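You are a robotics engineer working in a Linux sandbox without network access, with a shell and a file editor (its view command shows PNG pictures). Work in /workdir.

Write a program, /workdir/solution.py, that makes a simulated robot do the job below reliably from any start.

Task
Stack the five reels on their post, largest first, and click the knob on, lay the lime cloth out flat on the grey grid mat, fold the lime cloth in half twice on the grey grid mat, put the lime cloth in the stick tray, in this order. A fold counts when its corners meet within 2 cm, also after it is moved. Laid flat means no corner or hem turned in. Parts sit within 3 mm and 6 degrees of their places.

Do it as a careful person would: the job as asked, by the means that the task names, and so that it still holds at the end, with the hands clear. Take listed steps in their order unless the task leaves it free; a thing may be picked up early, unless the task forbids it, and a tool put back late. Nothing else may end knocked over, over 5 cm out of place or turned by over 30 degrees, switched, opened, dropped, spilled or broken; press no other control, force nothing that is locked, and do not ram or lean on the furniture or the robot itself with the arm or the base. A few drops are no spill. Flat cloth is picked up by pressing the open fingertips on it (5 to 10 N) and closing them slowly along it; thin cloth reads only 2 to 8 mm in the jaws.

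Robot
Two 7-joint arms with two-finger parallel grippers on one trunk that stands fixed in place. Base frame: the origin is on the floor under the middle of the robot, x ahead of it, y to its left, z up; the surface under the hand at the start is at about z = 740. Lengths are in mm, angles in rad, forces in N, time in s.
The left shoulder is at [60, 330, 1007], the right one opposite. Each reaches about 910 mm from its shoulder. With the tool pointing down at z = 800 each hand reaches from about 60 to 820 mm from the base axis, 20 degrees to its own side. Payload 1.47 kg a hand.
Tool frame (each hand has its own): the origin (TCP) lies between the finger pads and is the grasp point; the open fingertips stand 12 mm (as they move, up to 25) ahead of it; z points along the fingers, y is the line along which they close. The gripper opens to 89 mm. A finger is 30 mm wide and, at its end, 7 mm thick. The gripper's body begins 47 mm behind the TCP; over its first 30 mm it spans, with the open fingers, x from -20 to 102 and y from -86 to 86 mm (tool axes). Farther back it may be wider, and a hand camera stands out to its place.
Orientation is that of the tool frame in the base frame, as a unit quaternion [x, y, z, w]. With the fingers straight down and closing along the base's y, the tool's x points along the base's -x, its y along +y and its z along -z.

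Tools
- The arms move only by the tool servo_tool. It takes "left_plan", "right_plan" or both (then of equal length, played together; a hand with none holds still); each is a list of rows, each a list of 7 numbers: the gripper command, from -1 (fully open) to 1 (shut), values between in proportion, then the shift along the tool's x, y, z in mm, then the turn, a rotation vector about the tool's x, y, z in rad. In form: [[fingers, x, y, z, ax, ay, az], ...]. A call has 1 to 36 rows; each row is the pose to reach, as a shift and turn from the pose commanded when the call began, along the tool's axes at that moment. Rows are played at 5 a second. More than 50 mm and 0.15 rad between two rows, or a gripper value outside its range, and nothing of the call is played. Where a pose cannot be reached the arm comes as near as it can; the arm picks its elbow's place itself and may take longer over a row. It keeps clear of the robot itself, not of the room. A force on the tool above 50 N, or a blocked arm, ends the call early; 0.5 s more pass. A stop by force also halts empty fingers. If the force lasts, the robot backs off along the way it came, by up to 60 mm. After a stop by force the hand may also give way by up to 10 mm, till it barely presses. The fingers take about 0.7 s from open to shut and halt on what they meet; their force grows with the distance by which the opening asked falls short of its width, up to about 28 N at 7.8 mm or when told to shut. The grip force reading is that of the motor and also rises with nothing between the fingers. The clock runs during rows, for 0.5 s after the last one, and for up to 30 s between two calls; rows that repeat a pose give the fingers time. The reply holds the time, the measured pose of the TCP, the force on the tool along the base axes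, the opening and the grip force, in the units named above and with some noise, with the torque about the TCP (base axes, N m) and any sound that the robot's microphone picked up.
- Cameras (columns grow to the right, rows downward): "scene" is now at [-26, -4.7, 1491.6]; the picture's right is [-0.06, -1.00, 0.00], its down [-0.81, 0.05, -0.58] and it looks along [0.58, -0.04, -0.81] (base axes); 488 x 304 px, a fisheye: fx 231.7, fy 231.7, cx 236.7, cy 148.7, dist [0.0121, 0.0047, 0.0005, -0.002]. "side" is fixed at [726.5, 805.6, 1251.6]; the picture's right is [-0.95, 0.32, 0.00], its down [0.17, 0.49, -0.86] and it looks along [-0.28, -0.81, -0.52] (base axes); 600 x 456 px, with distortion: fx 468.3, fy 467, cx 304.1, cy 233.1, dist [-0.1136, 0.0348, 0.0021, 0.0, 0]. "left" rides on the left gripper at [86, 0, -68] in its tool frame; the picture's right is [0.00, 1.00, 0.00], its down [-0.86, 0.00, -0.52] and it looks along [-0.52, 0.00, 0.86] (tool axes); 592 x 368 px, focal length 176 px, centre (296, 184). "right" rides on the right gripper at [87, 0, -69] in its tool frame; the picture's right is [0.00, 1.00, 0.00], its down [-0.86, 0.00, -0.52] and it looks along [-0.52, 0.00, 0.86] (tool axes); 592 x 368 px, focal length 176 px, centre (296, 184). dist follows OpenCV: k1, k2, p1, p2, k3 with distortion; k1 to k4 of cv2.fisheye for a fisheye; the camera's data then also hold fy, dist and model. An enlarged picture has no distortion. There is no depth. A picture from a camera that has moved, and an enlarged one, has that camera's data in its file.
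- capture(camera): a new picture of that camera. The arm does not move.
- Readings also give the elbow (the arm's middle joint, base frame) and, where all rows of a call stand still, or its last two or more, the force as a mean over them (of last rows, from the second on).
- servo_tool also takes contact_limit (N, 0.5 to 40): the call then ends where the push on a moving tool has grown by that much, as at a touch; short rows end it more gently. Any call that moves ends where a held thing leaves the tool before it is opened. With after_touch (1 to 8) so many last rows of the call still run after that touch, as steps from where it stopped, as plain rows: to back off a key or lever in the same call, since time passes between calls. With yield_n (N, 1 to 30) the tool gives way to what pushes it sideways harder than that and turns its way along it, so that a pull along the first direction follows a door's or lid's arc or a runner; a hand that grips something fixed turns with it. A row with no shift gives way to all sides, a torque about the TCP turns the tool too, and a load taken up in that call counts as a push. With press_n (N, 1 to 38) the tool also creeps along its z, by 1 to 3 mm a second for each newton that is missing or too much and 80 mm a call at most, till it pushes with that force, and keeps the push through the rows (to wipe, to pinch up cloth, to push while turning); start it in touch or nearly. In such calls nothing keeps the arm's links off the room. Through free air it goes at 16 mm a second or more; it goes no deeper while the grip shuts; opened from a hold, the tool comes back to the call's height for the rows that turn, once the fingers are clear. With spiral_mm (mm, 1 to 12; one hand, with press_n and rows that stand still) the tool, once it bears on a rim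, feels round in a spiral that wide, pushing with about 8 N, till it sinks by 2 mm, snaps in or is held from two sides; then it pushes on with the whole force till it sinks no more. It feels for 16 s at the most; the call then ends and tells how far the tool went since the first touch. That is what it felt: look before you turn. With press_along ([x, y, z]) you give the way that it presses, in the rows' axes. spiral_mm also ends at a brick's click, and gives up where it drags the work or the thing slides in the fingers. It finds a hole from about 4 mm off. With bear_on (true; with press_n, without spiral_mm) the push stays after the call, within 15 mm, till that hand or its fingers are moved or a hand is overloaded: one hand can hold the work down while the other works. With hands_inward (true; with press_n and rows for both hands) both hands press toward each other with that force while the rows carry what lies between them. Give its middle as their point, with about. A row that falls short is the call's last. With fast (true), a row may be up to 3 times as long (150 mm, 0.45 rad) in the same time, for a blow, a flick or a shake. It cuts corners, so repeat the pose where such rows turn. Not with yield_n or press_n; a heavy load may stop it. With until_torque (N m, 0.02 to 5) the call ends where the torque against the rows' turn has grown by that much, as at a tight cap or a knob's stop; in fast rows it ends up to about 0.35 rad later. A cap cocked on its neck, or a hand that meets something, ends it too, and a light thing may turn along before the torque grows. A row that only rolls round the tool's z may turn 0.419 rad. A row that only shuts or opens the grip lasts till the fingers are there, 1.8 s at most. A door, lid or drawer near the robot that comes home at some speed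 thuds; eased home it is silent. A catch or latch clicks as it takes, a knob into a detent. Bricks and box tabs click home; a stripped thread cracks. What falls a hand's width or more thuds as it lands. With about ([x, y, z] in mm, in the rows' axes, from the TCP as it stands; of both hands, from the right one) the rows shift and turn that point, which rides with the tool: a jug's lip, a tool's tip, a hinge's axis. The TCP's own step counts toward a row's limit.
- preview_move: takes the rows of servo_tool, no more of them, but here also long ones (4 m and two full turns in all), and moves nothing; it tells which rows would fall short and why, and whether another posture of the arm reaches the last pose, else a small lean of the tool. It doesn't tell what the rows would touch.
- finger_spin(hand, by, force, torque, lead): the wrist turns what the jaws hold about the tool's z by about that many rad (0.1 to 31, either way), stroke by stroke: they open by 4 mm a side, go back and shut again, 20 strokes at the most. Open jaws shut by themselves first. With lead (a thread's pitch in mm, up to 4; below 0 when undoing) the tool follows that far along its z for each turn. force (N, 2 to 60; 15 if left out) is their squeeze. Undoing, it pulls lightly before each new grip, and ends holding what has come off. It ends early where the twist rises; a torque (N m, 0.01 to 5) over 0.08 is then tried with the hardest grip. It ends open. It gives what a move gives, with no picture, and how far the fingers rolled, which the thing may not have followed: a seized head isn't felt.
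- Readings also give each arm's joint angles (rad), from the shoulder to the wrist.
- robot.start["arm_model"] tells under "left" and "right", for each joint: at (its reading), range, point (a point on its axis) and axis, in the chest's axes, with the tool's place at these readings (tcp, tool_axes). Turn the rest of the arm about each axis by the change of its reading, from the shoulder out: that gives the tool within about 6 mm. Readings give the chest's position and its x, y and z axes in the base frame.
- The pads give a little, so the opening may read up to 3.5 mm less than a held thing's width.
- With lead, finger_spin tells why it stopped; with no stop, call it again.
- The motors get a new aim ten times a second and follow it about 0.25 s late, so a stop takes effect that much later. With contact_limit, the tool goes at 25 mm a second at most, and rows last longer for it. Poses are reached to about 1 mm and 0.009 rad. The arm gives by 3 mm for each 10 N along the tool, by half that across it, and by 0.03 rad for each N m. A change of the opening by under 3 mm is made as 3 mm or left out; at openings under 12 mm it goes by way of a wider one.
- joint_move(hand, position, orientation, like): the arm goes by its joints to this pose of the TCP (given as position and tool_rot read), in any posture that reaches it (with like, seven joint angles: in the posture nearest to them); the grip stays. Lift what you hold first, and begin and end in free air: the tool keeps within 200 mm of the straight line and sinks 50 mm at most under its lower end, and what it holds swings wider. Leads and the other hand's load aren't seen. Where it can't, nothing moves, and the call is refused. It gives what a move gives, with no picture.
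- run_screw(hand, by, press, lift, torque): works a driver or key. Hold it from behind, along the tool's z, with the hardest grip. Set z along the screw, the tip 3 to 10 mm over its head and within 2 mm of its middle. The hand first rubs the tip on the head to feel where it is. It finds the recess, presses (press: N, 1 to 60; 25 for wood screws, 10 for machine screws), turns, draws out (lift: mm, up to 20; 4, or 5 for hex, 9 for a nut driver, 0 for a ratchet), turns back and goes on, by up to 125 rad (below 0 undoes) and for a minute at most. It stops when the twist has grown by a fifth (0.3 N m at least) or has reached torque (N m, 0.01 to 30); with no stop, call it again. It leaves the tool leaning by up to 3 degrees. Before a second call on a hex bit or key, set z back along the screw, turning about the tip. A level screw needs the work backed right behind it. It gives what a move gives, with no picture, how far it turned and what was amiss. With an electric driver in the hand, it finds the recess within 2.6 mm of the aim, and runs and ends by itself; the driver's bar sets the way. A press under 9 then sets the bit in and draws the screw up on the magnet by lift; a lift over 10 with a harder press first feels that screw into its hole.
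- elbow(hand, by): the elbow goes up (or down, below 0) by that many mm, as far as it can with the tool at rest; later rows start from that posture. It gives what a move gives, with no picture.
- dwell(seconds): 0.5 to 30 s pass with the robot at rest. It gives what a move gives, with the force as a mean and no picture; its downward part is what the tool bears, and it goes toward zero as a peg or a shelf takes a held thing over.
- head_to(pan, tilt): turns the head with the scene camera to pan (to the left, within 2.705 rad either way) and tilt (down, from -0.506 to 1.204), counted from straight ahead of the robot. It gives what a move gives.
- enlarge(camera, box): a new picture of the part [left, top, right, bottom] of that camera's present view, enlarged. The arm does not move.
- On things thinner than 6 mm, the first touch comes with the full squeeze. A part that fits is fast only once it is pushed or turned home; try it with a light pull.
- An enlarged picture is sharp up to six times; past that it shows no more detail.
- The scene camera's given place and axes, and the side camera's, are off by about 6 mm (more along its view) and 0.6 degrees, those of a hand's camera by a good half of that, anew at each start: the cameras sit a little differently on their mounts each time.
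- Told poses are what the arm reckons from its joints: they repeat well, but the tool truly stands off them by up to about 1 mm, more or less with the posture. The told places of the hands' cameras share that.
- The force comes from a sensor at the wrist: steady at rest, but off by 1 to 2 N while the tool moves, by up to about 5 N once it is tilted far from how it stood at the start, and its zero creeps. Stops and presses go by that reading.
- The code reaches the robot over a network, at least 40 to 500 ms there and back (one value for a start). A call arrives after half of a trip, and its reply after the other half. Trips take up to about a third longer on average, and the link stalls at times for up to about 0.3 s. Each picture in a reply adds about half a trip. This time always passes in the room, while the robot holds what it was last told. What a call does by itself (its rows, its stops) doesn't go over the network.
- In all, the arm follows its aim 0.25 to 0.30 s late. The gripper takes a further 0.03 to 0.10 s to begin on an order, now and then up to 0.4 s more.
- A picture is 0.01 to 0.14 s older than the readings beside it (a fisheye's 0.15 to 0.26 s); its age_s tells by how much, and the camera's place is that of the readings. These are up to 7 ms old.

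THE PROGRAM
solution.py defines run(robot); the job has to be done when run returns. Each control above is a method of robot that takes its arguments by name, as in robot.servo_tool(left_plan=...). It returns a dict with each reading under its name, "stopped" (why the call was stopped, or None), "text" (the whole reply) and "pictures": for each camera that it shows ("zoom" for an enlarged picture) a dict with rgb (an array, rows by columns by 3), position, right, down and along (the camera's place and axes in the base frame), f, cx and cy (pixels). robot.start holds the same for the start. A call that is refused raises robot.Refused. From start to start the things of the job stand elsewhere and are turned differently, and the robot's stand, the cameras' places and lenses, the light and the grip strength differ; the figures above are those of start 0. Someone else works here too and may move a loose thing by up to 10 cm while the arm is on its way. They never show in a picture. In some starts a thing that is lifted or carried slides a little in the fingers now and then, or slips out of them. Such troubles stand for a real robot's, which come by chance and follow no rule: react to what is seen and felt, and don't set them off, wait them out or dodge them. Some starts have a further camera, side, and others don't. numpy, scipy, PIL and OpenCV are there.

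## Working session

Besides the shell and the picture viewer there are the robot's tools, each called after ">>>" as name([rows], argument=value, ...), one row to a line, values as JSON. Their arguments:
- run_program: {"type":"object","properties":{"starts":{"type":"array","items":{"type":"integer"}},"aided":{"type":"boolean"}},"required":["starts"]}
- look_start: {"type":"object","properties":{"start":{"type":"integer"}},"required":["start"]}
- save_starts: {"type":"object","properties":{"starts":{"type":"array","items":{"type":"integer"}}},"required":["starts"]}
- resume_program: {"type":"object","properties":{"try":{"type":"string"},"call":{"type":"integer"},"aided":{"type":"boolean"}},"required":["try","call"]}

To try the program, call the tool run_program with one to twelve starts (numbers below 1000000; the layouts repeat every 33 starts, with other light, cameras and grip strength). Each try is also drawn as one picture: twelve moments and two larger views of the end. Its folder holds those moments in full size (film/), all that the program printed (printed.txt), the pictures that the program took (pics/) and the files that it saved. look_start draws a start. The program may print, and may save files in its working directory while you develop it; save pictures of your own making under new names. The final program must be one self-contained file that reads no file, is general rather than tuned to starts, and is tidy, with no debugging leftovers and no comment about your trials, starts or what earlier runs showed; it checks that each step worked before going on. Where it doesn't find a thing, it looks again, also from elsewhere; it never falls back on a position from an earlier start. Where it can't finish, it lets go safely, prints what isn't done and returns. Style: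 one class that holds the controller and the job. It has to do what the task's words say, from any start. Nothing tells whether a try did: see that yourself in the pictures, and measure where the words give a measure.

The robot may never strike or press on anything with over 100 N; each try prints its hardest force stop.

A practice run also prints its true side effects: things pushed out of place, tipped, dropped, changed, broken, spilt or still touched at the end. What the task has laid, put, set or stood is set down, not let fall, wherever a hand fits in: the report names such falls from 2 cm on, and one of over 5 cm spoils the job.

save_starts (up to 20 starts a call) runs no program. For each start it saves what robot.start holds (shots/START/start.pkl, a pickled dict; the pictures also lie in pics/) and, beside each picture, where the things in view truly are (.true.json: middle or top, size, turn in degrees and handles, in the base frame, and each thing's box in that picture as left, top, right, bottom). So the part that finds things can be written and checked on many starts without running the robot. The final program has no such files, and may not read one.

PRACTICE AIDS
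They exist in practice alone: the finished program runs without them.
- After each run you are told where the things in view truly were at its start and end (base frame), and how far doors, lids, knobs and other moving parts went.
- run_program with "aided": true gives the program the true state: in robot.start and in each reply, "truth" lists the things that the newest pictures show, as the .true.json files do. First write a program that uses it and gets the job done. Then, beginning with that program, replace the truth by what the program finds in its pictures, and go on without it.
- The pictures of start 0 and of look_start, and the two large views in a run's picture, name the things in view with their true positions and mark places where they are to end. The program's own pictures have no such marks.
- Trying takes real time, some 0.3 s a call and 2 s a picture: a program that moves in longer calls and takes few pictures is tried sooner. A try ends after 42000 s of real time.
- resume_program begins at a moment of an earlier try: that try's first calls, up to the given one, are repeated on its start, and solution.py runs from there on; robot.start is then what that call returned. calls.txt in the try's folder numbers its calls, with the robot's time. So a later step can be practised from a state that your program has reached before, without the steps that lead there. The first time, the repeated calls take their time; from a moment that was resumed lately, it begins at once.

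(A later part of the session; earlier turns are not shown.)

```bash
cd /workdir && cat dev/core.py dev/vis.py
```

```text
"""Stack the reels, click the knob on, fold the lime cloth twice and put it in the tray."""
from functools import partial
from itertools import combinations, product
from types import SimpleNamespace

import cv2
import numpy as np
from scipy import ndimage
from scipy.optimize import least_squares
from scipy.spatial.transform import Rotation

HANDS = ('left', 'right')
SHOULDER = {'left': np.array([60., 330., 1007.]), 'right': np.array([60., -330., 1007.])}
X, Y, Z = np.eye(3)
TABLE = 740.
MAT = TABLE + 2
MAT_SIDE, TRAY_SIDE, CLOTH_SIDE = 372., 230., 302.
REEL_HEIGHT, KNOB_HEIGHT, KNOB_RADIUS = 16., 20., 12.
BASE_RADIUS, BASE_TOP, ROD_RADIUS, ROD_TOP = 40., TABLE + 16, 4.6, TABLE + 108
TRAY_RIM, TRAVEL = TABLE + 24, ROD_TOP + 70
WORKPLACE = np.array([620., -110., TABLE]), (420, 620)
OPEN, PINCH_WIDTH, DRAG_WIDTH, SPARE = 89., 46., 20., 16.
WRIST, ARM_REACH = 247., 638.
rad = np.radians

WHITE, DARK, GREY, WOOD = (232, 228, 220), (35, 33, 30), (150, 150, 150), (196, 145, 92)
REELS = (('purple reel', 29, (140, 45, 150)), ('orange reel', 25.5, (235, 120, 40)), ('red reel', 22, (225, 52, 66)),
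         ('teal reel', 18.5, (70, 175, 165)), ('pink reel', 15, (235, 120, 175)))


def vec(*values):
    return np.array(values, float)


def at(point, z):
    return vec(point[0], point[1], z)


def norm(v):
    return float(np.linalg.norm(v))


def unit(v):
    return v / np.linalg.norm(v)


def heading(v):
    return float(np.arctan2(v[1], v[0]))


def along(angle):
    return vec(np.cos(angle), np.sin(angle), 0)


def wrap(angle):
    return (angle + np.pi) % (2 * np.pi) - np.pi


def turn(axis, angle):
    return cv2.Rodrigues(np.asarray(axis, float) * float(angle))[0]


def frame(azimuth, tilt=0.):
    """Tool axes with the camera toward the azimuth and the fingers tilted that way from straight down."""
    c, s, ct, st = np.cos(azimuth), np.sin(azimuth), np.cos(tilt), np.sin(tilt)
    return np.array([[ct * c, s, st * c], [ct * s, -c, st * s], [st, 0, -ct]])


def finger_length(width):
    """How far the fingertips stand ahead of the TCP at this opening."""
    return float(np.sqrt(55 ** 2 - (width / 2 - 9.035) ** 2) - 30.04)


def stretch(hand, tcp, axes):
    """Distance that the arm has to span for this pose."""
    wrist = tcp - WRIST * axes[:, 2] - SHOULDER[hand]
    ahead = wrist @ axes[:, 2]
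    return float(np.hypot(ahead, norm(wrist - ahead * axes[:, 2]) - 76))


def hand_spheres(width):
    """The gripper, its camera and the wrist as spheres (x, y, z, radius) in the tool frame."""
    tip, half = finger_length(width), width / 2
    spheres = [(86, 0, -68, 20), (65, 0, -100, 10), (-35, 0, -100, 22)]
    spheres += [(0, 0, z, 50) for z in (-125, -165, -205, -245)]
    for side in (-1, 1):
        spheres += [(x, side * (half + 4), tip - 4, 5) for x in (-11, 0, 11)]
        spheres += [(x, side * (half + 7), tip - back, 8) for x in (-8, 8) for back in (16, 30, 44)]
        spheres += [(0, side * (half + 24), -45, 18), (0, side * 12, -70, 22), (0, side * 32, -85, 26)]
    return np.array(spheres, float)


def forward_kinematics(model, joints):
    """Tool pose, joint axes and points on them, in the chest's frame."""
    rotation, shift, axes, points = np.eye(3), np.zeros(3), [], []
    for axis, point, change in zip(np.array(model['axis']), np.array(model['point']), joints - model['at']):
        axes.append(rotation @ axis)
        points.append(rotation @ point + shift)
        step = turn(unit(axis), change)
        shift = rotation @ (point - step @ point) + shift
        rotation = rotation @ step
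    return rotation @ model['tcp'] + shift, rotation @ np.array(model['tool_axes']).T, np.array(axes), np.array(points)


def project(picture, points):
    """Pixel columns and rows of base-frame points."""
    local = (np.asarray(points, float) - picture['position']) @ picture['axes']
    x, y, z = local[..., 0], local[..., 1], local[..., 2]
    if picture.get('model') == 'fisheye':
        radius = np.hypot(x, y) + 1e-9
        angle = np.arctan2(radius, z)
        scale = angle * np.polyval([*picture['dist'][::-1], 1], angle ** 2) / radius
    else:
        scale = 1 / np.maximum(z, 1e-3)
    return picture['cx'] + picture['f'] * x * scale, picture['cy'] + picture['f'] * y * scale


def onto_plane(origin, points, z):
    """Where the rays from the origin through the points meet the height z."""
    rays = np.asarray(points, float) - origin
    return origin + rays * ((z - origin[2]) / rays[..., 2])[..., None]


def sample(picture, points):
    """Colours at a two-dimensional array of base-frame points; NaN outside the picture."""
    u, v = project(picture, points)
    return cv2.remap(picture['rgb'].astype(np.float32), u.astype(np.float32), v.astype(np.float32),
                     cv2.INTER_LINEAR, borderValue=(np.nan,) * 3)



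def top_view(pictures, centre, half, scale=1.):
    """The pictures redrawn on the level of the centre, and the place of each pixel; rows go along x."""
    x, y = np.meshgrid(*(np.arange(-reach, reach, 1 / scale) for reach in np.broadcast_to(half, 2)), indexing='ij')
    places = centre + np.stack([x, y, 0 * x], -1)
    colours, nearest = np.full(places.shape, np.nan, np.float32), np.full(x.shape, np.inf)
    for picture in pictures:
        seen, (u, v) = sample(picture, places), project(picture, places)
        gains = (colours / (seen + 1))[::3, ::3, 1]
        if np.isfinite(gains).any():
            seen *= np.nanmedian(gains)
        distance = np.hypot(u - picture['rgb'].shape[1] / 2, v - picture['rgb'].shape[0] / 2)
        better = (distance < nearest) & np.isfinite(seen[..., 0])
        colours[better], nearest[better] = seen[better], distance[better]
    return colours, places


def shades(colours):
    """Redness, blueness and brightness as logarithms, to which light and colour cast only add constants."""
    red, green, blue = np.moveaxis(np.log(np.asarray(colours, np.float32) + 8), -1, 0)
    return np.stack([red - green, blue - green, (red + green + blue) / 6], -1)


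def likeness(colours, rings):
    """How well a top view matches, round each pixel, concentric rings of (inner radius, outer radius, colour)."""
    reach = int(rings[-1][1]) + 1
    distance = np.hypot(*np.mgrid[-reach:reach + 1, -reach:reach + 1])
    pattern, mask = np.zeros((*distance.shape, 3), np.float32), np.zeros(distance.shape, np.float32)
    for inner, outer, colour in rings:
        ring = (distance >= inner) & (distance < outer)
        pattern[ring], mask[ring] = shades(colour), 1
    mask /= mask.sum()
    pattern -= np.tensordot(mask, pattern, 2)
    seen = np.nan_to_num(shades(colours) - shades(GREY))
    spread = cv2.filter2D((seen ** 2).sum(2), -1, mask) - (cv2.filter2D(seen, -1, mask) ** 2).sum(2)
    shared = sum(cv2.filter2D(seen[..., k], -1, mask * pattern[..., k]) for k in range(3))
    own = (mask * (pattern ** 2).sum(2)).sum()
    shown = cv2.filter2D(np.float32(np.isfinite(colours[..., 0])), -1, mask, borderType=cv2.BORDER_CONSTANT)
    return shared / np.sqrt(own * np.maximum(spread, own / 6)) * (shown > .9)


def prominence(colours, inner, outer):
    """How much whiter a disc round each pixel is than anything on a wider circle."""
    white = ndimage.gaussian_filter(np.log(np.nan_to_num(colours).min(2) + 8), 1.5)
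    around = [np.roll(white, np.round(outer * way[:2]).astype(int), (0, 1)) for way in circle(1, 12)[1]]
    return cv2.erode(white, cv2.getStructuringElement(cv2.MORPH_ELLIPSE, (2 * inner + 1,) * 2)) - np.max(around, 0)


def circle(radius, count=48):
    """Points on a circle and their outward normals."""
    normals = np.array([along(angle) for angle in np.arange(count) * 2 * np.pi / count])
    return radius * normals, normals


def square(side, yaw):
    """Points on a square and their outward normals."""
    normals = np.repeat([along(yaw + quarter * np.pi / 2) for quarter in range(4)], 12, 0)
    return side * (normals / 2 + np.tile(np.linspace(-.47, .47, 12), 4)[:, None] * np.cross(Z, normals)), normals


def edge_scores(signal, shapes, pixel, blur, floor):
    """For each shape, laid round each pixel: how surely the signal rises across it (or, with several channels, changes)."""
    signal = np.atleast_3d(signal)
    slopes = np.nan_to_num([ndimage.gaussian_filter(signal, (blur, blur, 0), order=order) for order in ((1, 0, 0), (0, 1, 0))])
    slopes /= np.sqrt((slopes ** 2).sum((0, 3), keepdims=True)) + floor
    scores = np.zeros((len(shapes), *signal.shape[:2]), np.float32)
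    for score, (points, normals) in zip(scores, shapes):
        for point, normal in zip(points, np.float32(normals)):
            slope = normal[0] * slopes[0] + normal[1] * slopes[1]
            slope = slope[..., 0] if signal.shape[2] == 1 else np.linalg.norm(slope, axis=2)
            score += np.roll(slope, -np.round(point[:2] / pixel).astype(int), (0, 1)) / len(points)
    return scores


def find_shape(signal, places, shapes, floor, step=1, reach=np.inf):
    """The best edge score of any of the shapes within reach of the view's middle, with its place and the shape's number."""
    signal = ndimage.convolve(np.atleast_3d(signal), np.ones((step, step, 1)) / step ** 2)[::step, ::step]
    places = places[::step, ::step]
    scores = edge_scores(signal, shapes, places[1, 0, 0] - places[0, 0, 0], 1.5, floor)
    scores *= np.linalg.norm(places - places.mean((0, 1)), axis=2) < reach
    number, row, column = np.unravel_index(scores.argmax(), scores.shape)
    return scores.max(), places[row, column], number


def wooden_rim(colours):
    """How surely the rim of the post's base runs round each pixel."""
    hues = shades(colours)[..., :2]
    hues = hues - np.median(hues[np.abs(hues).max(2) < .25], 0) - shades(WOOD)[:2]
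    return edge_scores(np.minimum(np.linalg.norm(hues, axis=2), .35), [circle(BASE_RADIUS, 32)], 1, 2.5, .02)[0]


def find_circle(picture, centre, radius, reach, weights=None, sizes=(1,)):
    """The score and centre of the level circle within reach of the centre at which the weighted colours rise outward.

    Without weights any change of colour counts. A circle that looks larger or smaller is nearer or farther."""
    colours, places = top_view([picture], centre, radius * max(sizes) + reach, 4)
    signal = np.log(colours + 8) if weights is None else np.log(colours + 8) @ unit(weights)
    shapes = [circle(radius * size) for size in sizes]
    score, place, number = find_shape(signal, places, shapes, .06, reach=reach)
    return score, picture['position'] + (place - picture['position']) / sizes[number]


def find_rod(picture, tip):
    """The score and place of the rod's round end near the tip; its shaft is seen running toward the camera."""
    away = unit(at(tip - picture['position'], 0))
    points, normals = circle(ROD_RADIUS)
    far, side = normals @ away > 0, np.cross(Z, away)
    flanks = [(ROD_RADIUS * normal - run * away, normal) for normal in (side, -side) for run in range(1, 8)]
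    shape = [np.vstack([end[far], flank]) for end, flank in zip((points, normals), zip(*flanks))]
    colours, places = top_view([picture], tip, 20, 4)
    return find_shape(np.log(colours + 8), places, [shape], .06, reach=10)[:2]


def coolness(colours):
    return np.log(colours[..., 2] + 8) - np.log(colours[..., 0] + 8)


def find_mat(colours, places):
    """The centre of the square that holds the most bluish grey and nothing else but the cloth."""
    grey = np.abs(shades(colours)[..., :2]).max(2) < .35
    bluer = coolness(colours) - np.percentile(coolness(colours)[grey], 30)
    vote = np.where(grey, np.interp(bluer, [0, .18, .36, .5], [-1, 1, 1, -1]), -1)
    score = ndimage.uniform_filter(np.where(lime(colours), .3, vote), int(MAT_SIDE), mode='constant', cval=-1)
    return places.reshape(-1, 3)[score.argmax()]


def find_tray(colours, places, step):
    """The score, centre and yaw of the wooden square."""
    signal = np.where(lime(colours), np.nan, np.maximum(coolness(colours), -.45))
    yaws = rad(np.arange(-45, 45, 2))
    score, place, number = find_shape(signal, places, [square(TRAY_SIDE, yaw) for yaw in yaws], .04, step)
    return score, place, yaws[number]


def relief(colours):
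    """Fine detail of a picture as bytes, whatever the light."""
    grey = np.log(np.nan_to_num(colours.mean(2)) + 8)
    return np.clip(128 + 500 * (ndimage.gaussian_filter(grey, 1) - ndimage.gaussian_filter(grey, 5)), 0, 255).astype(np.uint8)


def match_views(first, second, on_mat):
    """Pixels that show the same spots of the mat in two top views: colours give the shift, the grid the detail."""
    clear = on_mat & ndimage.binary_erosion(np.logical_and(*(view.max(2) > .5 * np.nanmedian(view) for view in (first, second))),
                                            iterations=24)
    inner, (cool_first, cool_second) = np.s_[45:-45, 45:-45], (np.nan_to_num(coolness(view)) for view in (first, second))
    misfit = cv2.matchTemplate(cool_second, cool_first[inner], cv2.TM_SQDIFF, mask=np.uint8(clear[inner]))
    starts = cv2.goodFeaturesToTrack(relief(first), 150, .15, 12, mask=np.uint8(clear))
    if starts is None:
        return np.zeros((2, 0, 2))
    guess = starts + np.float32(cv2.minMaxLoc(misfit)[2]) - 45
    ends, found, _ = cv2.calcOpticalFlowPyrLK(relief(first), relief(second), starts, guess.copy(), winSize=(25, 25), maxLevel=1,
                                              flags=cv2.OPTFLOW_USE_INITIAL_FLOW)
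    good = (found[:, 0] > 0) & (np.abs(ends - guess).max((1, 2)) < 10)
    return starts[good, 0], ends[good, 0]


def fit_mount(views, spot, mat):
    """The shift and turn of a hand's camera, in the tool frame, with which its (picture, tool axes) views agree on the mat."""
    tops = [top_view([picture], spot, 150, 1.5) for picture, _ in views]
    places, matches = tops[0][1], []
    for pair in combinations(range(len(views)), 2):
        pixels = match_views(*(tops[k][0] for k in pair), np.abs(places - mat).max(2) < MAT_SIDE / 2 + 15)
        matches.append([(views[k][0]['position'], views[k][1], places[0, 0] + seen @ np.array([Y, X]) / 1.5)
                        for k, seen in zip(pair, pixels)])

    def misfit(mount, scale):
        def place(position, tool, points):
            origin = position + tool @ mount[:3]
            return onto_plane(origin, origin + (points - position) @ turn(tool @ mount[3:], 1).T, MAT)
        gaps = np.concatenate([(place(*a) - place(*b))[:, :2] for a, b in matches])
        gaps /= np.sqrt(1 + (gaps ** 2).sum(1, keepdims=True) / scale ** 2)
        return np.r_[mount / np.repeat([6, .01], 3), gaps.ravel()]

    mount = np.zeros(6)
    for scale in (10, 2, .6):
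        mount = least_squares(misfit, mount, x_scale=np.repeat([1, .003], 3), args=(scale,)).x
    return mount


def lime(colours):
    """The pixels of the cloth: those near its own hue in this light, and the paler ones along their edge."""
    colours = ndimage.gaussian_filter(np.nan_to_num(colours), (.7, .7, 0))
    red, green, blue = np.moveaxis(colours, -1, 0)
    greenish, hues = np.minimum(.6 * green - blue, 1.02 * green - red) > .4, shades(colours)[..., :2]
    sure = greenish & (hues @ [1, .4] < -.35)
    if sure.any():
        sure = greenish & (hues < np.median(hues[sure], 0) + [.1, .35]).all(2)
    return ndimage.binary_dilation(ndimage.binary_opening(sure, iterations=2), iterations=4) & greenish


def meet(first, second):
    """Where the straight lines through two sets of points cross."""
    ways = [np.linalg.svd(points - points.mean(0), full_matrices=False)[2][0] for points in (first, second)]
    shares = np.linalg.lstsq(np.array([ways[0], -ways[1]]).T, second.mean(0) - first.mean(0), rcond=None)[0]
    return first.mean(0) + shares[0] * ways[0]


def outline_of(colours, places):
    """The cloth as seen from above: its area, centre and anticlockwise edge, and whether all of it shows; or None."""
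    labels, count = ndimage.label(lime(colours), np.ones((3, 3)))
    if not count:
        return None
    body = ndimage.binary_fill_holes(labels == 1 + np.argmax(np.bincount(labels.ravel())[1:]))
    shown = ndimage.binary_erosion(np.isfinite(colours[..., 0]), iterations=3)
    contour = max(cv2.findContours(np.uint8(body), cv2.RETR_EXTERNAL, cv2.CHAIN_APPROX_NONE)[0], key=len)[:, 0]
    edge = ndimage.gaussian_filter1d(places[contour[:, 1], contour[:, 0]], 1.5, axis=0, mode='wrap')
    if np.cross(edge, np.roll(edge, -1, 0))[:, 2].sum() < 0:
        edge = edge[::-1]
    run = np.r_[0, np.cumsum(np.linalg.norm(np.roll(edge, -1, 0) - edge, axis=1))]
    edge = np.array([np.interp(np.arange(run[-1]), run[:-1], axis, period=run[-1]) for axis in edge.T]).T
    return SimpleNamespace(area=body.sum(), centre=places[body].mean(0), edge=edge, whole=shown[body].all())


def yaw_of(outline):
    """The turn, within 45 degrees, of the smallest rectangle round an outline."""
    return wrap(4 * rad(cv2.minAreaRect(np.float32(outline.edge[:, :2]))[2])) / 4


def corners_of(outline, ahead):
    """Near left, near right, far right and far left corner for someone who looks that way."""
    left, corners = np.cross(Z, ahead), []
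    for outward in (left - ahead, -left - ahead, ahead - left, ahead + left):
        index = np.argmax(outline.edge @ outward)
        place = meet(*(outline.edge.take(index + way * np.arange(8, 34), 0, mode='wrap') for way in (-1, 1)))
        corners.append(at(place if norm(place - outline.edge[index]) < 9 else outline.edge[index], MAT))
    return np.array(corners)


def rim_of(outline, point, outward):
    """Where the outline crosses the line that runs outward through the point."""
    offsets = outline.edge - point
    crossing = (np.abs(offsets @ np.cross(Z, outward)) < 10) & ((outline.edge - outline.centre) @ outward > 0)
    return point + outward * np.median(offsets[crossing] @ outward)


def fills_square(outline, side, slack):
    """Whether the outline is a square with this side, to within the slack."""
    corners = corners_of(outline, along(yaw_of(outline)))
    sides = np.linalg.norm(corners - np.roll(corners, 1, 0), axis=1)
    return np.abs(sides - side).max() < slack and abs(np.sqrt(outline.area) - side) < .75 * slack


def bluntness(outline):
    """How far the outline stays short of the point where the hems would meet, at its bluntest corner."""
    indices = [np.linalg.norm((outline.edge - tip)[:, :2], axis=1).argmin() for tip in tips_of(outline)[0]]
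    points = [meet(*(outline.edge.take(index + way * np.arange(40, 90), 0, mode='wrap') for way in (-1, 1))) for index in indices]
    return max(norm(point - outline.centre) - (outline.edge - outline.centre).dot(unit(point - outline.centre)).max() for point in points)


def extremes_of(outline, directions):
    """The places where an outline reaches farthest in these directions, and the ways in which it points there."""
    indices = (outline.edge @ np.transpose(directions)).argmax(0)
    behind = [outline.edge.take(index + np.arange(-30, 31), 0, mode='wrap').mean(0) for index in indices]
    return outline.edge[indices], [unit(outline.edge[index] - point) for index, point in zip(indices, behind)]


def tips_of(outline):
    """The extremes, anticlockwise, in the four square directions in which an outline reaches farthest."""
    directions = circle(1, 72)[1]
    return extremes_of(outline, directions[(outline.edge @ directions.T).max(0).reshape(4, -1).sum(0).argmax()::18])
```

```bash
cd /workdir && cat dev/ctl.py dev/see.py
```

```text
class Job:
    def __init__(self, robot):
        self.robot = robot
        self.state = robot.start
        self.model = robot.start['arm_model']
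        self.chest = np.array(robot.start['chest position'])
        self.opening = {hand: OPEN for hand in HANDS}
        self.mount = {hand: np.zeros(6) for hand in HANDS}
        self.parked = set()
        self.mat = self.tray = self.cloth = self.carried = self.released = None
        self.post = SimpleNamespace(name='post', radius=BASE_RADIUS, height=ROD_TOP - TABLE, place=None)
        self.reels = [SimpleNamespace(name=name, radius=radius, height=REEL_HEIGHT, place=None,
                                      rings=[(0, 5, DARK), (5.5, 11, WHITE), (11, radius - 3, colour), (radius - 3, radius, WHITE)],
                                      edge=(REEL_HEIGHT, radius - 3.2, np.log(np.divide(WHITE, colour))))
                      for name, radius, colour in REELS]
        self.knob = SimpleNamespace(name='knob', radius=KNOB_RADIUS, height=KNOB_HEIGHT, place=None,
                                    rings=[(0, 10, WHITE), (15, 21, GREY)], edge=(KNOB_HEIGHT / 2, KNOB_RADIUS, None))
        self.mistaken = []
        self.loose = [*self.reels, self.knob]
        self.stacked = 0

    # ---- arms

    def call(self, name, **arguments):
        reply = getattr(self.robot, name)(**arguments)
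        if 'left_position' in reply:
            self.state = reply
        return reply

    def tcp(self, hand):
        return np.array(self.state[hand + '_position'], float)

    def axes(self, hand):
        return Rotation.from_quat(self.state[hand + '_tool_rot']).as_matrix()

    def width(self, hand):
        return self.state[hand + '_grip_width']

    def tip(self, hand):
        return self.tcp(hand) + self.axes(hand)[:, 2] * finger_length(self.opening[hand])

    def play(self, paths, **options):
        """Plays equally long lists of (TCP, axes, opening); returns why it was stopped, if it was."""
        self.parked -= set(paths)
        for first in range(0, len(next(iter(paths.values()))), 36):
            plans = {}
            for hand, path in paths.items():
                origin, axes, rows = self.tcp(hand), self.axes(hand), path[first:first + 36]
                plans[hand + '_plan'] = [
                    [float(np.clip(1 - 2 * width / OPEN, -1, 1)), *((point - origin) @ axes).tolist(),
                     *Rotation.from_matrix(axes.T @ goal).as_rotvec().tolist()] for point, goal, width in rows]
                self.opening[hand] = rows[-1][2]
            stopped = self.call('servo_tool', **plans, **options)['stopped']
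            if stopped:
                return stopped
        return None

    def move(self, routes, step=30., **options):
        """Leads the fingertips of one or both hands along lists of (point, axes)."""
        now = {hand: (self.tip(hand), self.axes(hand)) for hand in routes}
        paths = {hand: [] for hand in routes}
        for goals in zip(*routes.values()):
            goals = dict(zip(routes, goals))
            turns = {hand: Rotation.from_matrix(now[hand][1].T @ goals[hand][1]).as_rotvec() for hand in routes}
            count = 1 + int(max(max(norm(goals[h][0] - now[h][0]) / step, norm(turns[h]) / .11) for h in routes))
            for hand, path in paths.items():
                width = self.opening[hand]
                for share in np.arange(1, count + 1) / count:
                    axes = now[hand][1] @ turn(turns[hand], share)
                    point = now[hand][0] + (goals[hand][0] - now[hand][0]) * share
                    path.append((point - axes[:, 2] * finger_length(width), axes, width))
            now = goals
        return self.play(paths, **options)

    def go(self, hand, point, axes=None, step=30., **options):
        return self.move({hand: [(point, self.axes(hand) if axes is None else axes)]}, step, **options)

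    def grip(self, widths, rows=1, **options):
        """Sets the openings with the arms standing still."""
        return self.play({hand: [(self.tcp(hand), self.axes(hand), width)] * rows
                          for hand, width in widths.items()}, **options)

    def posture(self, hand, point, axes):
        """Joint angles with the elbow up that put the fingertips at the point, or None."""
        tcp = point - axes[:, 2] * finger_length(self.opening[hand])
        if stretch(hand, tcp, axes) > ARM_REACH:
            return None
        model, side = self.model[hand], 1 if hand == 'right' else -1
        outward = heading(tcp - WRIST * axes[:, 2] - SHOULDER[hand])
        roll = wrap(outward - np.arctan2(axes[0, 1], -axes[1, 1]))
        joints = vec(side * outward, .4, 0, 1.8, 0, .9 if axes[2, 2] < -.45 else -.4, side * roll)
        low, high = np.array(model['range']).T + [[.08], [-.08]]
        low[3] = .45
        for _ in range(40):
            place, rotation, joint_axes, points = forward_kinematics(model, joints)
            error = np.r_[(tcp - self.chest - place) / 300, Rotation.from_matrix(axes @ rotation.T).as_rotvec()]
            if norm(error) < 2e-3:
                return joints
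            jacobian = np.vstack([np.cross(joint_axes, place - points).T / 300, joint_axes.T])
            jacobian[:, 2] = 0
            change = jacobian.T @ np.linalg.solve(jacobian @ jacobian.T + 1e-3 * np.eye(6), error)
            joints = np.clip(joints + change * min(1, .4 / np.abs(change).max()), low, high)
        return None

    def within_reach(self, hand, point, axes):
        """The point, drawn toward the shoulder as far as the arm's length asks for."""
        inward = unit(at(SHOULDER[hand] - point, 0))
        while stretch(hand, point - axes[:, 2] * finger_length(self.opening[hand]), axes) > ARM_REACH - 4:
            point = point + 3 * inward
        return point

    def rise(self, *hands):
        """Lifts the hands to where they pass over everything."""
        routes = {}
        for hand in hands:
            tip, axes = self.tip(hand), self.axes(hand)
            if tip[2] < TRAVEL - 15:
                routes[hand] = [(self.within_reach(hand, at(tip, z), axes), axes)
                                for z in (min(tip[2] + 45, TRAVEL), TRAVEL)]
        if routes:
            self.move(routes)

    def fly(self, hand, point, axes):
        """Goes over everything to the point and arrives, if it can, in the posture with the elbow up."""
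        self.rise(hand)
        self.parked.discard(hand)
        above = at(point, max(point[2], TRAVEL))
        easier = unit(at(SHOULDER[hand] - point, 0)) * np.sign(250 - self.margin(hand, above, axes)) + Z / 4
        for elbow_up, detour in product((True, False), (0, 60, 130, 200)):
            via = self.within_reach(hand, above + detour * easier, axes)
            joints = self.posture(hand, via, axes)
            if joints is None:
                continue
            try:
                self.call('joint_move', hand=hand, **({'like': joints.tolist()} if elbow_up else {}),
                          position=(via - axes[:, 2] * finger_length(self.opening[hand])).tolist(),
                          orientation=Rotation.from_matrix(axes).as_quat().tolist())
            except self.robot.Refused:
                self.note('refused', hand, None, via, joints)
                continue
            if detour or point[2] < TRAVEL:
                self.move({hand: [(self.within_reach(hand, goal, axes), axes) for goal in (above, point)]})
            return
        raise RuntimeError('the %s arm finds no way to a pose' % hand)

    def park(self, *hands):
        """Takes the hands to the sides, out of each other's way and out of the head's view."""
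        self.rise(*hands)
        for hand in set(hands) - self.parked:
            outward = rad(65 if hand == 'left' else -65)
            self.fly(hand, at(SHOULDER[hand] + 330 * along(outward), 1040), frame(outward))
            self.parked.add(hand)

    def use(self, hand):
        self.park(*(other for other in HANDS if other != hand))

    def obstacles(self, skip=None):
        """Everything that stands on the table as upright cylinders (x, y, radius, top)."""
        cylinders = [(*part.place[:2], part.radius, TABLE + part.height)
                     for part in self.loose if part is not skip and part.place is not None]
        if skip is not self.post:
            cylinders += [(*self.post.place[:2], radius, top) for radius, top in (
                (BASE_RADIUS, BASE_TOP), (self.reels[0].radius, BASE_TOP + self.stacked * REEL_HEIGHT), (KNOB_RADIUS, ROD_TOP + 12))]
        centre, yaw = self.tray
        for side in yaw + np.arange(4) * np.pi / 2:
            for offset in np.linspace(-110, 110, 19):
                cylinders.append((*(centre + 110 * along(side) + offset * along(side + np.pi / 2))[:2], 7, TABLE + 24))
        return np.array(cylinders)

    def clearance(self, point, axes, width, cylinders):
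        """Least distance from the hand, with its fingertips at the point, to the cylinders and the wall."""
        spheres = hand_spheres(width)
        centres = point + (spheres[:, :3] - Z * finger_length(width)) @ axes.T
        beside = np.linalg.norm(centres[:, None, :2] - cylinders[:, :2], axis=2) - cylinders[:, 2]
        above = centres[:, None, 2] - cylinders[:, 3]
        gaps = np.hypot(np.maximum(beside, 0), np.maximum(above, 0)) - spheres[:, 3:]
        return min(gaps.min(), (self.mat[0] + 305 - centres[:, 0] - spheres[:, 3]).min())

    # ---- cameras

    def corrected(self, camera, picture):
        """The picture with its axes as a matrix and, for a hand's camera, with the calibrated mount."""
        picture = dict(picture, position=np.array(picture['position'], float),
                       axes=np.array([picture['right'], picture['down'], picture['along']], float).T)
        if camera in HANDS:
            tool, mount = self.axes(camera), self.mount[camera]
            picture['position'] += tool @ mount[:3]
            picture['axes'] = turn(tool @ mount[3:], 1) @ picture['axes']
        return picture

    def look(self, camera, point, radius):
        """An enlarged picture of the disc with this radius round the point."""
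        if camera == 'scene':
            view = self.head_view
        else:
            view, tool = dict(self.hand_view[camera]), self.axes(camera)
            view.update(position=self.tcp(camera) + tool @ view['position'], axes=tool @ view['axes'])
        u, v = project(view, [point + radius * along(angle) for angle in np.arange(12) * np.pi / 6])
        rows, columns = view['rgb'].shape[:2]
        box = np.clip([u.min(), v.min(), u.max(), v.max()], 0, [columns - 12, rows - 12, columns, rows])
        box[2:] = np.maximum(box[2:], box[:2] + 12)
        reply = self.call('enlarge', camera=camera, box=[int(round(edge)) for edge in box])
        return self.corrected(camera, reply['pictures']['zoom'])

    def note_hand_cameras(self):
        """Keeps where each hand's camera is told to sit in its tool frame."""
        self.hand_view = {}
        for hand in HANDS:
            view, tool = self.corrected(hand, self.call('capture', camera=hand)['pictures'][hand]), self.axes(hand)
            self.hand_view[hand] = dict(view, position=(view['position'] - self.tcp(hand)) @ tool,
                                        axes=tool.T @ view['axes'])

    def turn_head(self, pan, tilt):
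        self.call('head_to', pan=pan, tilt=tilt)
        self.call('dwell', seconds=.5)
        self.head_view = self.corrected('scene', self.call('capture', camera='scene')['pictures']['scene'])


    def calibrate(self, hand):
        """Finds how the hand's camera really sits, from views of the mat's grid as the wrist rolls."""
        self.use(hand)
        self.grip({hand: OPEN})
        spot = self.mat + vec(-140, 140 if hand == 'left' else -140, 0)
        outward, views = heading(spot - SHOULDER[hand]), []
        for height, roll, aside in ((135, -1.4, 0), (135, 0, -60), (135, 0, 60), (135, 1.4, 0), (260, 1.4, -50), (260, -1.4, 50)):
            axes = frame(outward + roll)
            point = self.within_reach(hand, at(spot, MAT + height) + aside * along(outward + np.pi / 2), axes)
            (self.go if views else self.fly)(hand, point, axes)
            views.append((self.look(hand, spot, 150), self.axes(hand)))
        self.mount[hand] += fit_mount(views, spot, self.mat)

    def view_from_above(self, hand, centre, radius):
        """A picture of the disc round the centre, taken by the hand's camera from over it."""
        self.use(hand)
        outward = heading(centre - SHOULDER[hand])
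        self.fly(hand, at(centre, MAT + 1.75 * radius - 105) - 55 * along(outward), frame(outward, rad(15)))
        return self.look(hand, at(centre, MAT), radius)

    def notice(self, pictures, centre, half):
        """Takes down where the pictures show the post and the loose parts; returns the names of those that they show."""
        colours, places = top_view(pictures, at(centre, BASE_TOP - 1), half)

        def distance(point):
            return np.linalg.norm((places - point)[..., :2], axis=2)
        free, seen = np.ones(places.shape[:2], bool), set()
        for thing in (self.post, *self.loose):
            near = free & (thing.place is None or distance(thing.place) < 130)
            if near.any():
                score = wooden_rim(colours) + .25 if thing is self.post else likeness(colours, thing.rings)
                if thing is self.knob:
                    score = np.minimum(score, .55 + prominence(colours, 5, 20))
                for name, place in self.mistaken:
                    near &= (name != thing.name) | (distance(place) > 25)
                self.note('score', thing, score * near, places)
                if (score * near).max() > .6:
                    thing.place = at(places.reshape(-1, 3)[(score * near).argmax()], TABLE)
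                    seen.add(thing.name)
            if thing.name in seen or thing is self.post and thing.place is not None:
                for height in np.linspace(0, thing.height, 4):
                    free &= distance(onto_plane(pictures[0]['position'], thing.place + height * Z, BASE_TOP)) > thing.radius + 5
        return seen

    def survey(self):
        """Pictures of the whole table from the head."""
        self.park(*HANDS)
        self.turn_head(-.15, .9)
        return [self.look('scene', vec(x, y, TABLE), 260) for x in (420, 790) for y in (-520, -130, 260)]

    def search(self, thing):
        """Looks for a thing all over the table, from the head and then from the hands."""
        thing.place = None
        if thing.name in self.notice(self.survey(), *WORKPLACE):
            return
        for y, x in product((-500, -150, 200), (380, 700)):
            picture = self.view_from_above('right' if y < 0 else 'left', vec(x, y, TABLE), 260)
            if thing.name in self.notice([picture], vec(x, y, TABLE), 280):
                return
        raise RuntimeError('the %s is not to be seen' % thing.name)

    def take_stock(self):
        """Finds the things of the job and calibrates the hands' cameras."""
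        self.note_hand_cameras()
        pictures, (centre, half) = self.survey(), WORKPLACE
        self.mat = find_mat(*top_view(pictures, at(centre, MAT), half))
        self.tray = find_tray(*top_view(pictures, at(centre, TRAY_RIM), half), 5)[1:]
        self.notice(pictures, centre, half)
        for hand in HANDS:
            self.calibrate(hand)
        self.mat = find_mat(*top_view([self.view_from_above('right', self.mat, 240)], self.mat, 280))
        self.view_tray()
        if self.post.place is None:
            self.search(self.post)

    def view_tray(self):
        centre = self.tray[0]
        score, *tray = find_tray(*top_view([self.view_from_above('left', centre, 220)], centre, 260), 3)
        self.note('tray', score, *tray)
        if score < .4:
            score, *tray = find_tray(*top_view(self.survey(), at(WORKPLACE[0], TRAY_RIM), WORKPLACE[1]), 5)
        if score < .33:
            raise RuntimeError('the tray is not to be seen')
        self.tray = tray

    def view_cloth(self, centre, radius=230):
        """The cloth's outline, seen by the right hand's camera from straight above."""
        self.grip({'right': OPEN})
        for _ in range(4):
            picture = self.view_from_above('right', centre, radius)
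            outline = outline_of(*top_view([picture], at(centre, MAT + 1), radius + 40))
            if outline and outline.whole:
                return outline
            outline = outline or outline_of(*top_view(self.survey(), *WORKPLACE))
            if outline:
                centre, radius = outline.centre, max(radius + 30, 230)
        raise RuntimeError('the cloth is not to be seen as a whole')
```

```bash
cd /workdir && cat dev/stack.py dev/cloth.py
```

```text
    # ---- reels and knob

    def grasp_pose(self, part, azimuth, tilt):
        """Where the open fingertips go so that, shut on the part, their lower corners stand just over the table."""
        axes = frame(azimuth, tilt)
        growth = finger_length(2 * part.radius) - finger_length(2 * part.radius + SPARE)
        return at(part.place, TABLE + 2.5) - 7 * along(azimuth) + 15 * axes[:, 0] - growth * axes[:, 2], axes

    def room_to_grasp(self, part, azimuth, tilt):
        tip, axes = self.grasp_pose(part, azimuth, tilt)
        cylinders = self.obstacles(part)
        return min(self.clearance(tip + height * Z, axes, 2 * part.radius + SPARE, cylinders) for height in (0, 35, 70))

    def plan_grasp(self, part):
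        """The hand, azimuth and tilt with which the part can be both picked up and put on the post."""
        options = []
        for hand, tilt in product(HANDS, rad([30, 38, 46] if self.stacked else [38, 46])):
            if self.plan_threading(hand, tilt, 20) is None:
                continue
            for azimuth in rad(np.arange(-180, 180, 15)):
                tip, axes = self.grasp_pose(part, azimuth, tilt)
                margin = self.margin(hand, tip, axes, 2 * part.radius)
                if margin > 10:
                    aside = abs(wrap(azimuth - heading(tip - SHOULDER[hand])))
                    options.append((3 * min(self.room_to_grasp(part, azimuth, tilt), 12) - 6 * aside - 30 * tilt
                                    + .04 * min(margin, 120) - .1 * max(margin - 320, 0), hand, azimuth, tilt))
        for _, hand, azimuth, tilt in sorted(options, reverse=True):
            if self.posture(hand, *self.grasp_pose(part, azimuth, tilt)) is not None:
                return hand, azimuth, tilt
        raise RuntimeError('the %s is out of reach' % part.name)

    def plan_threading(self, hand, tilt, margin=0):
        """The azimuth from which the hand can lead a part down the rod, or None."""
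        post, cylinders = self.post.place, self.obstacles(self.post)
        for azimuth in heading(post - SHOULDER[hand]) + rad([0, 20, -20, 40, -40, 60, -60, 80, -80, 100, -100]):
            axes, foot = frame(azimuth, tilt), at(post, BASE_TOP + 10)
            if self.clearance(foot, axes, 70, cylinders) > 5 and all(
                    self.margin(hand, point, axes) > margin and self.posture(hand, point, axes) is not None
                    for point in (foot, at(post, ROD_TOP + 30), at(post, TRAVEL) - 90 * along(azimuth))):
                return azimuth
        return None

    def measure(self, hand, part, foot):
        """How surely the hand's camera sees the part standing near this foot point, and its foot as seen."""
        height, radius, weights = part.edge
        sizes = (1,) if part is self.knob else 1 + np.arange(-8, 6) / 100
        score, centre = find_circle(self.look(hand, foot + height * Z, 45), foot + height * Z, radius, 9, weights, sizes)
        return score, centre - height * Z

    def seat(self):
        """Where the next part's foot comes to rest."""
        return at(self.post.place, BASE_TOP + self.stacked * REEL_HEIGHT)

    def pick(self, part):
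        """Looks at the part from close by and grasps it. Returns the hand, its tilt and the part's foot in the tool frame."""
        for _ in range(8):
            if part.place is None:
                self.search(part)
            hand, azimuth, tilt = self.plan_grasp(part)
            room, (tip, axes) = self.room_to_grasp(part, azimuth, tilt), self.grasp_pose(part, azimuth, tilt)
            self.use(hand)
            self.grip({hand: 2 * part.radius + SPARE})
            self.fly(hand, tip + 55 * Z, axes)
            if part.name not in self.notice([self.look(hand, part.place, 130)], part.place, 150):
                part.place = None
                continue
            moved = norm(self.grasp_pose(part, azimuth, tilt)[0] - tip)
            if moved > 30 or self.room_to_grasp(part, azimuth, tilt) < min(room, 5) - 1:
                continue
            score, centre = self.measure(hand, part, part.place)
            self.note('part', part, score, centre, hand, azimuth, tilt, room)
            if score < .25:
                self.mistaken.append((part.name, part.place))
                continue
            part.place = at(centre, TABLE)
            tip = self.grasp_pose(part, azimuth, tilt)[0]
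            self.go(hand, tip + 30 * Z, axes)
            if not self.go(hand, tip, axes, 5, contact_limit=6) or self.tip(hand)[2] < tip[2] + 4:
                self.grip({hand: 0})
                if abs(self.width(hand) - 2 * part.radius + 1) < 3:
                    self.carried = tip, axes
                    return hand, tilt, (part.place - self.tcp(hand)) @ self.axes(hand)
                self.grip({hand: 2 * part.radius + SPARE})
        raise RuntimeError('the %s could not be grasped' % part.name)

    def holds(self, hand, part):
        return abs(self.width(hand) - 2 * part.radius) < 6

    def thread(self, part, hand, tilt, foot):
        """Leads the held part down the rod to its seat; tells whether it got there."""
        seat = self.seat()[2]
        for aside in (0 * X, 0 * X, *circle(2.5, 6)[0]):
            azimuth = self.plan_threading(hand, tilt)
            if azimuth is None:
                raise RuntimeError('the post is out of reach')
            axes = frame(azimuth, tilt)

            def tip_for(point):
                return point - axes @ (foot - Z * finger_length(0))
            post = self.post.place
            camera = axes @ (self.hand_view[hand]['position'] - foot)
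            view = tip_for(at(post - camera, ROD_TOP + 20)) - 65 * along(azimuth)
            (self.go if norm(self.tip(hand) - view) < 140 and norm(self.axes(hand) - axes) < .1 else self.fly)(hand, view, axes)
            if not self.holds(hand, part):
                return False
            if 'post' not in self.notice([self.look(hand, post, 150)], post, 170):
                self.search(self.post)
                continue
            if norm(self.post.place - post) > 25:
                continue
            expected = self.tcp(hand) + self.axes(hand) @ foot
            score, centre = self.measure(hand, part, expected)
            self.note('held', part, score, centre, expected)
            if score > .5:
                foot = (centre - self.tcp(hand)) @ self.axes(hand)
            rod = at(self.post.place, ROD_TOP - 3)
            score, centre = find_rod(self.look(hand, rod, 30), rod)
            self.note('rod', score, centre, rod)
            aim = (centre if score > .25 else rod) + aside
            self.move({hand: [(tip_for(at(aim, ROD_TOP + gap)), axes) for gap in (18, 6)]})
            if not self.go(hand, tip_for(at(aim, ROD_TOP - 10)), axes, 2, contact_limit=5):
                self.go(hand, tip_for(at(aim, seat + 8)), axes, 5, contact_limit=12)
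                self.go(hand, tip_for(at(aim, seat - 5)), axes, 2, contact_limit=5)
            gap = (self.tcp(hand) + self.axes(hand) @ foot)[2] - seat
            self.note('gap', gap)
            if self.state['stopped'] and gap < 8:
                return self.holds(hand, part)
            self.go(hand, at(self.tip(hand), tip_for(at(aim, ROD_TOP + 20))[2]), axes, 10)
        raise RuntimeError('the %s does not go on the rod' % part.name)

    def click(self, hand):
        """Presses the held knob, ever harder, until it is heard to snap or the force is the highest it can ask for."""
        for force in (14, 26, 38):
            self.grip({hand: 0}, 8, press_n=force, press_along=(-Z @ self.axes(hand)).tolist())
            self.note('press', force, hand)
            if self.state.get('heard'):
                return

    def stack(self, part):
        for _ in range(6):
            hand, tilt, foot = self.pick(part)
            self.loose.remove(part)
            if self.thread(part, hand, tilt, foot):
                if part is self.knob:
                    self.click(hand)
                self.grip({hand: 2 * part.radius + SPARE})
                self.carried = None
                self.go(hand, self.tip(hand) - 30 * unit(at(self.axes(hand)[:, 2], 0)) + 12 * Z)
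                score, centre = self.measure(hand, part, self.seat())
                self.note('seated', (score, centre), self.seat())
                if score > .3 and norm((centre - self.seat())[:2]) < 7:
                    self.stacked += part is not self.knob
                    return
            self.note('lost', part)
            self.loose.append(part)
            part.place = None
        raise RuntimeError('the %s keeps slipping' % part.name)

    # ---- cloth

    def margin(self, hand, point, axes, width=0.):
        """How much farther the arm could stretch with its fingertips at the point."""
        return ARM_REACH - stretch(hand, point - axes[:, 2] * finger_length(width), axes)

    def tilted(self, hand, point, axes, width=0., least=0.):
        """The axes, leant toward the shoulder as far as the arm's length asks for."""
        hinge = np.cross(unit(at(point - SHOULDER[hand], 0)), Z)
        leant = [turn(hinge, angle) @ axes for angle in rad(np.arange(least, 51, 2))]
        return next((option for option in leant if self.margin(hand, point, option, width) > 5), leant[-1])

    def room(self, routes, width):
        """The least that is left of reach and of distance to things along these routes."""
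        cylinders = self.obstacles()
        return min(min(self.margin(hand, *pose, width), self.clearance(*pose, width, cylinders) - 8)
                   for hand, route in routes.items() for pose in route)

    def room_around(self, centre, half):
        """How far the things on the table stay from a rectangle with these half sides."""
        cylinders = self.obstacles()
        return ((np.abs(cylinders[:, :2] - centre[:2]) - half).max(1) - cylinders[:, 2]).min()

    def lower(self, holds, width):
        """Brings the fingertips of each hand to just above the cloth at its (point, axes)."""
        if len(holds) == 1:
            self.use(*holds)
        for hand in sorted(holds, key=self.parked.__contains__):
            self.fly(hand, at(holds[hand][0], MAT + 45), holds[hand][1])
        self.grip(dict.fromkeys(holds, width))
        self.move({hand: [(at(point, MAT + 5 + np.abs(axes[2, :2]) @ [15, width / 2 + 7]), axes)]
                   for hand, (point, axes) in holds.items()})

    def let_go(self, width, *hands):
        self.released = [self.tip(hand) for hand in hands]
        self.grip(dict.fromkeys(hands, width))
        self.move({hand: [(self.tip(hand) - 60 * self.axes(hand)[:, 2], self.axes(hand))] for hand in hands}, 15)

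    def drag(self, routes):
        """Presses the fingertips on the cloth and leads them along the routes."""
        self.lower({hand: route[0] for hand, route in routes.items()}, DRAG_WIDTH)
        self.grip(dict.fromkeys(routes, DRAG_WIDTH), 4, press_n=3)
        self.move({hand: [(at(point, self.tip(hand)[2]), axes) for point, axes in route[1:]]
                   for hand, route in routes.items()}, 12, press_n=3)
        self.let_go(DRAG_WIDTH, *routes)

    def shift(self, centre, goal, angle):
        """Moves and turns the open cloth with both hands far apart, so that it stays smooth."""
        options, shares = [], np.linspace(0, 1, 2 + int(abs(angle) / .15))
        for left, right in product(rad(np.arange(60, 181, 20)), rad(np.arange(-150, -29, 20))):
            across, routes = along(left) - along(right), {}
            for hand, side, sign in zip(HANDS, (left, right), (1, -1)):
                points = [at(centre + share * (goal - centre) + 110 * along(side + share * angle), MAT) for share in shares]
                routes[hand] = [(point, self.tilted(hand, point, frame(heading(sign * across) + share * angle), DRAG_WIDTH))
                                for point, share in zip(points, shares)]
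            poses = [(hand, *pose) for hand, route in routes.items() for pose in route]
            if norm(across) > 1.2 and all(abs(self.roll(*pose)) < 2.6 for pose in poses):
                tilt = max(np.arccos(-axes[2, 2]) for _, _, axes in poses)
                options.append((10 * min(self.room(routes, DRAG_WIDTH), 5) + 110 * norm(across) - 100 * tilt
                                + 10 * unit(across)[1], routes))
        self.drag(max(options, key=lambda option: option[0])[1])

    def roll(self, hand, point, axes):
        return wrap(np.arctan2(axes[0, 1], -axes[1, 1]) - heading(point - WRIST * axes[:, 2] - SHOULDER[hand]))

    def pinch(self, holds, width):
        """Gathers a ridge of flat cloth with each hand at its (point, axes); lets go again unless all of them get one."""
        self.lower(holds, width)
        self.grip(dict.fromkeys(holds, width), 4, press_n=7)
        self.play({hand: [(self.tcp(hand), self.axes(hand), opening) for opening in (*np.linspace(width, 14, 5)[1:], 0, 0)]
                   for hand in holds}, press_n=7)
        self.grip(dict.fromkeys(holds, 0))
        held = all(self.width(hand) > 1 for hand in holds)
        if not held:
            self.let_go(width, *holds)
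        return held

    def plan_folds(self, outline):
        """The holds at the middles of the side hems, the routes of the first fold and that of the second."""
        near_left, near_right, far_right, far_left = corners_of(outline, X)
        ahead = unit(far_left + far_right - near_left - near_right)
        left = np.cross(Z, ahead)
        points = {'left': rim_of(outline, (near_left + far_left) / 2 + 1.5 * ahead, left) - 23 * left,
                  'right': rim_of(outline, (near_right + far_right) / 2 - ahead, -left) + 26 * left}
        grips = {'left': frame(heading(left)), 'right': frame(heading(-left))}
        pitch = next(angle for angle in rad(np.arange(0, 60, 2))
                     if self.margin('left', points['left'], turn(ahead, -angle) @ grips['left'], 40) > 5)
        grips['left'] = turn(ahead, -pitch) @ grips['left']
        slack = max(CLOTH_SIDE - 50 - norm(points['left'] - points['right']), 0) * left / 2
        taut = {'left': points['left'] + slack, 'right': points['right'] - slack}
        steps = [(None, 60, 0), (None, 126, 12), (None, 161, 25), (206, 158, 25), (186, 144, 25), (126, 121, 25),
                 (86, 86, 25), (30, 28, 20), (0, 8, 18)]
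        options = []
        for back, aside, last_lean in product(range(45, 156, 22), (26, 6, -14, -30), (25, 5)):
            end = ((self.mat - outline.centre) @ ahead - back) * ahead + ((self.mat - outline.centre) @ left + aside) * left
            routes = {hand: [(at(point if run is None else point + end + run * ahead, MAT + height),
                              turn(left, -rad(lean)) @ grips[hand]) for run, height, lean in steps]
                      for hand, point in taut.items()}
            start, finish = routes['left'][-1][0], routes['right'][-1][0] + 7 * left
            swing, tilt = [], 0
            for angle in np.linspace(0, np.pi, 13)[1:]:
                radial = np.cos(angle) * left + np.sin(angle) * ahead
                point = (start + finish) / 2 + np.cos(angle) * (start - finish) / 2 + 105 * np.sin(angle) * ahead
                point[2] = MAT + np.interp(angle, [0, .6, 1.2, 2.2, 2.9, np.pi], [8, 44, 55, 55, 30, 19])
                lean = np.interp(angle, [0, .5, 1, np.pi], [-18, 0, 15, last_lean])
                axes = turn(radial, rad(lean)) @ frame(heading(radial), -pitch * max(0, 1 - angle))
                swing.append((point, self.tilted('left', point, axes, least=np.interp(angle, [.8, 2], [0, 25]))))
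                tilt = max(tilt, np.arccos(min(1, axes[:, 2] @ swing[-1][1][:, 2])))
            room = min(self.room(routes, 18), self.room({'left': swing}, 18),
                       self.room_around(outline.centre + end + 90 * ahead, (100, CLOTH_SIDE / 2)))
            options.append((10 * min(room, 4) - 100 * tilt - .05 * back + .05 * aside + .5 * last_lean, routes, swing))
        _, routes, swing = max(options, key=lambda option: option[0])
        return {hand: (points[hand], grips[hand]) for hand in HANDS}, routes, swing

    def fold(self, outline):
        """Lays the hanging halves down toward the robot, then swings the fold's left end over the hems onto its right end."""
        holds, routes, swing = self.plan_folds(outline)
        self.pinch(holds, 40)
        self.move(routes, 12)
        self.let_go(18, 'right')
        self.park('right')
        self.note('F1')
        self.move({'left': swing}, 12)
        self.let_go(18, 'left')
        return swing[-1][0] + 50 * Y + 65 * X

    def to_tray(self, outline):
        """Takes the middle of the second fold and draws the pack over the rim into the tray."""
        hand, (tray, yaw) = 'left', self.tray
        corners, entry, tray = corners_of(outline, Y), along(yaw + np.pi / 2), tray + 20 * along(yaw)
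        outward = np.cross(unit(corners[3] - corners[2]), Z)
        edge = rim_of(outline, corners[2:].mean(0) + 25 * np.cross(outward, Z), outward)

        def leaning(way, lean, pitch):
            return turn(np.cross(Z, way), rad(lean)) @ frame(heading(way) - np.pi / 2, rad(pitch))

        def least_pitch(point, way, lean, width):
            return next((pitch for pitch in range(0, 36, 3) if self.margin(hand, point, leaning(way, lean, pitch), width) > 10), 36)
        lean, depth = 30, 21
        width = (depth + 9) / np.cos(rad(lean))
        pitch = least_pitch(edge, outward, lean, width)
        axes = leaning(outward, lean, pitch)
        across, low = axes[:, 1] * np.sign(axes[:, 1] @ outward), .5 + 7 * np.sin(rad(lean)) + 15 * np.sin(rad(pitch))

        def pose(opening):
            gap = max(opening, 4)
            point = at(edge - depth * outward + gap * np.cos(rad(lean)) * outward, MAT + low) - across * gap / 2
            return point - axes[:, 2] * finger_length(opening), axes, opening
        self.use(hand)
        point = pose(width)[0] + axes[:, 2] * finger_length(width)
        self.fly(hand, point + 50 * Z, axes)
        self.grip({hand: width})
        self.go(hand, point, axes, 15)
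        self.play({hand: [pose(opening) for opening in (width, *np.linspace(width, 14, int((width - 10) / 3.5))[1:], 7, 0, 0)]})
        tip, before, high = self.tip(hand), at(tray, MAT) - (TRAY_SIDE / 2 + 35) * entry, 40
        way = unit(at(before - 25 * entry - tip, 0))
        stops = [(tip + 15 * outward, 14, outward, 30), (tip + 40 * way, 14, way, 30), (before - 35 * entry, 20, way, 30)]
        stops += [(tray + run * entry, height, entry, lean) for run, height, lean in
                  ((-150, high, 35), (-60, high, 35), (0, high - 10, 35), (35, 28, 30), (58, 14, 30))]
        route = [(at(point, MAT + height), leaning(way, lean, least_pitch(at(point, MAT + height), way, lean, 0)))
                 for point, height, way, lean in stops]
        self.move({hand: route[:3]}, 12)
        self.move({hand: route[3:]}, 12)
        self.let_go(22, hand)
```

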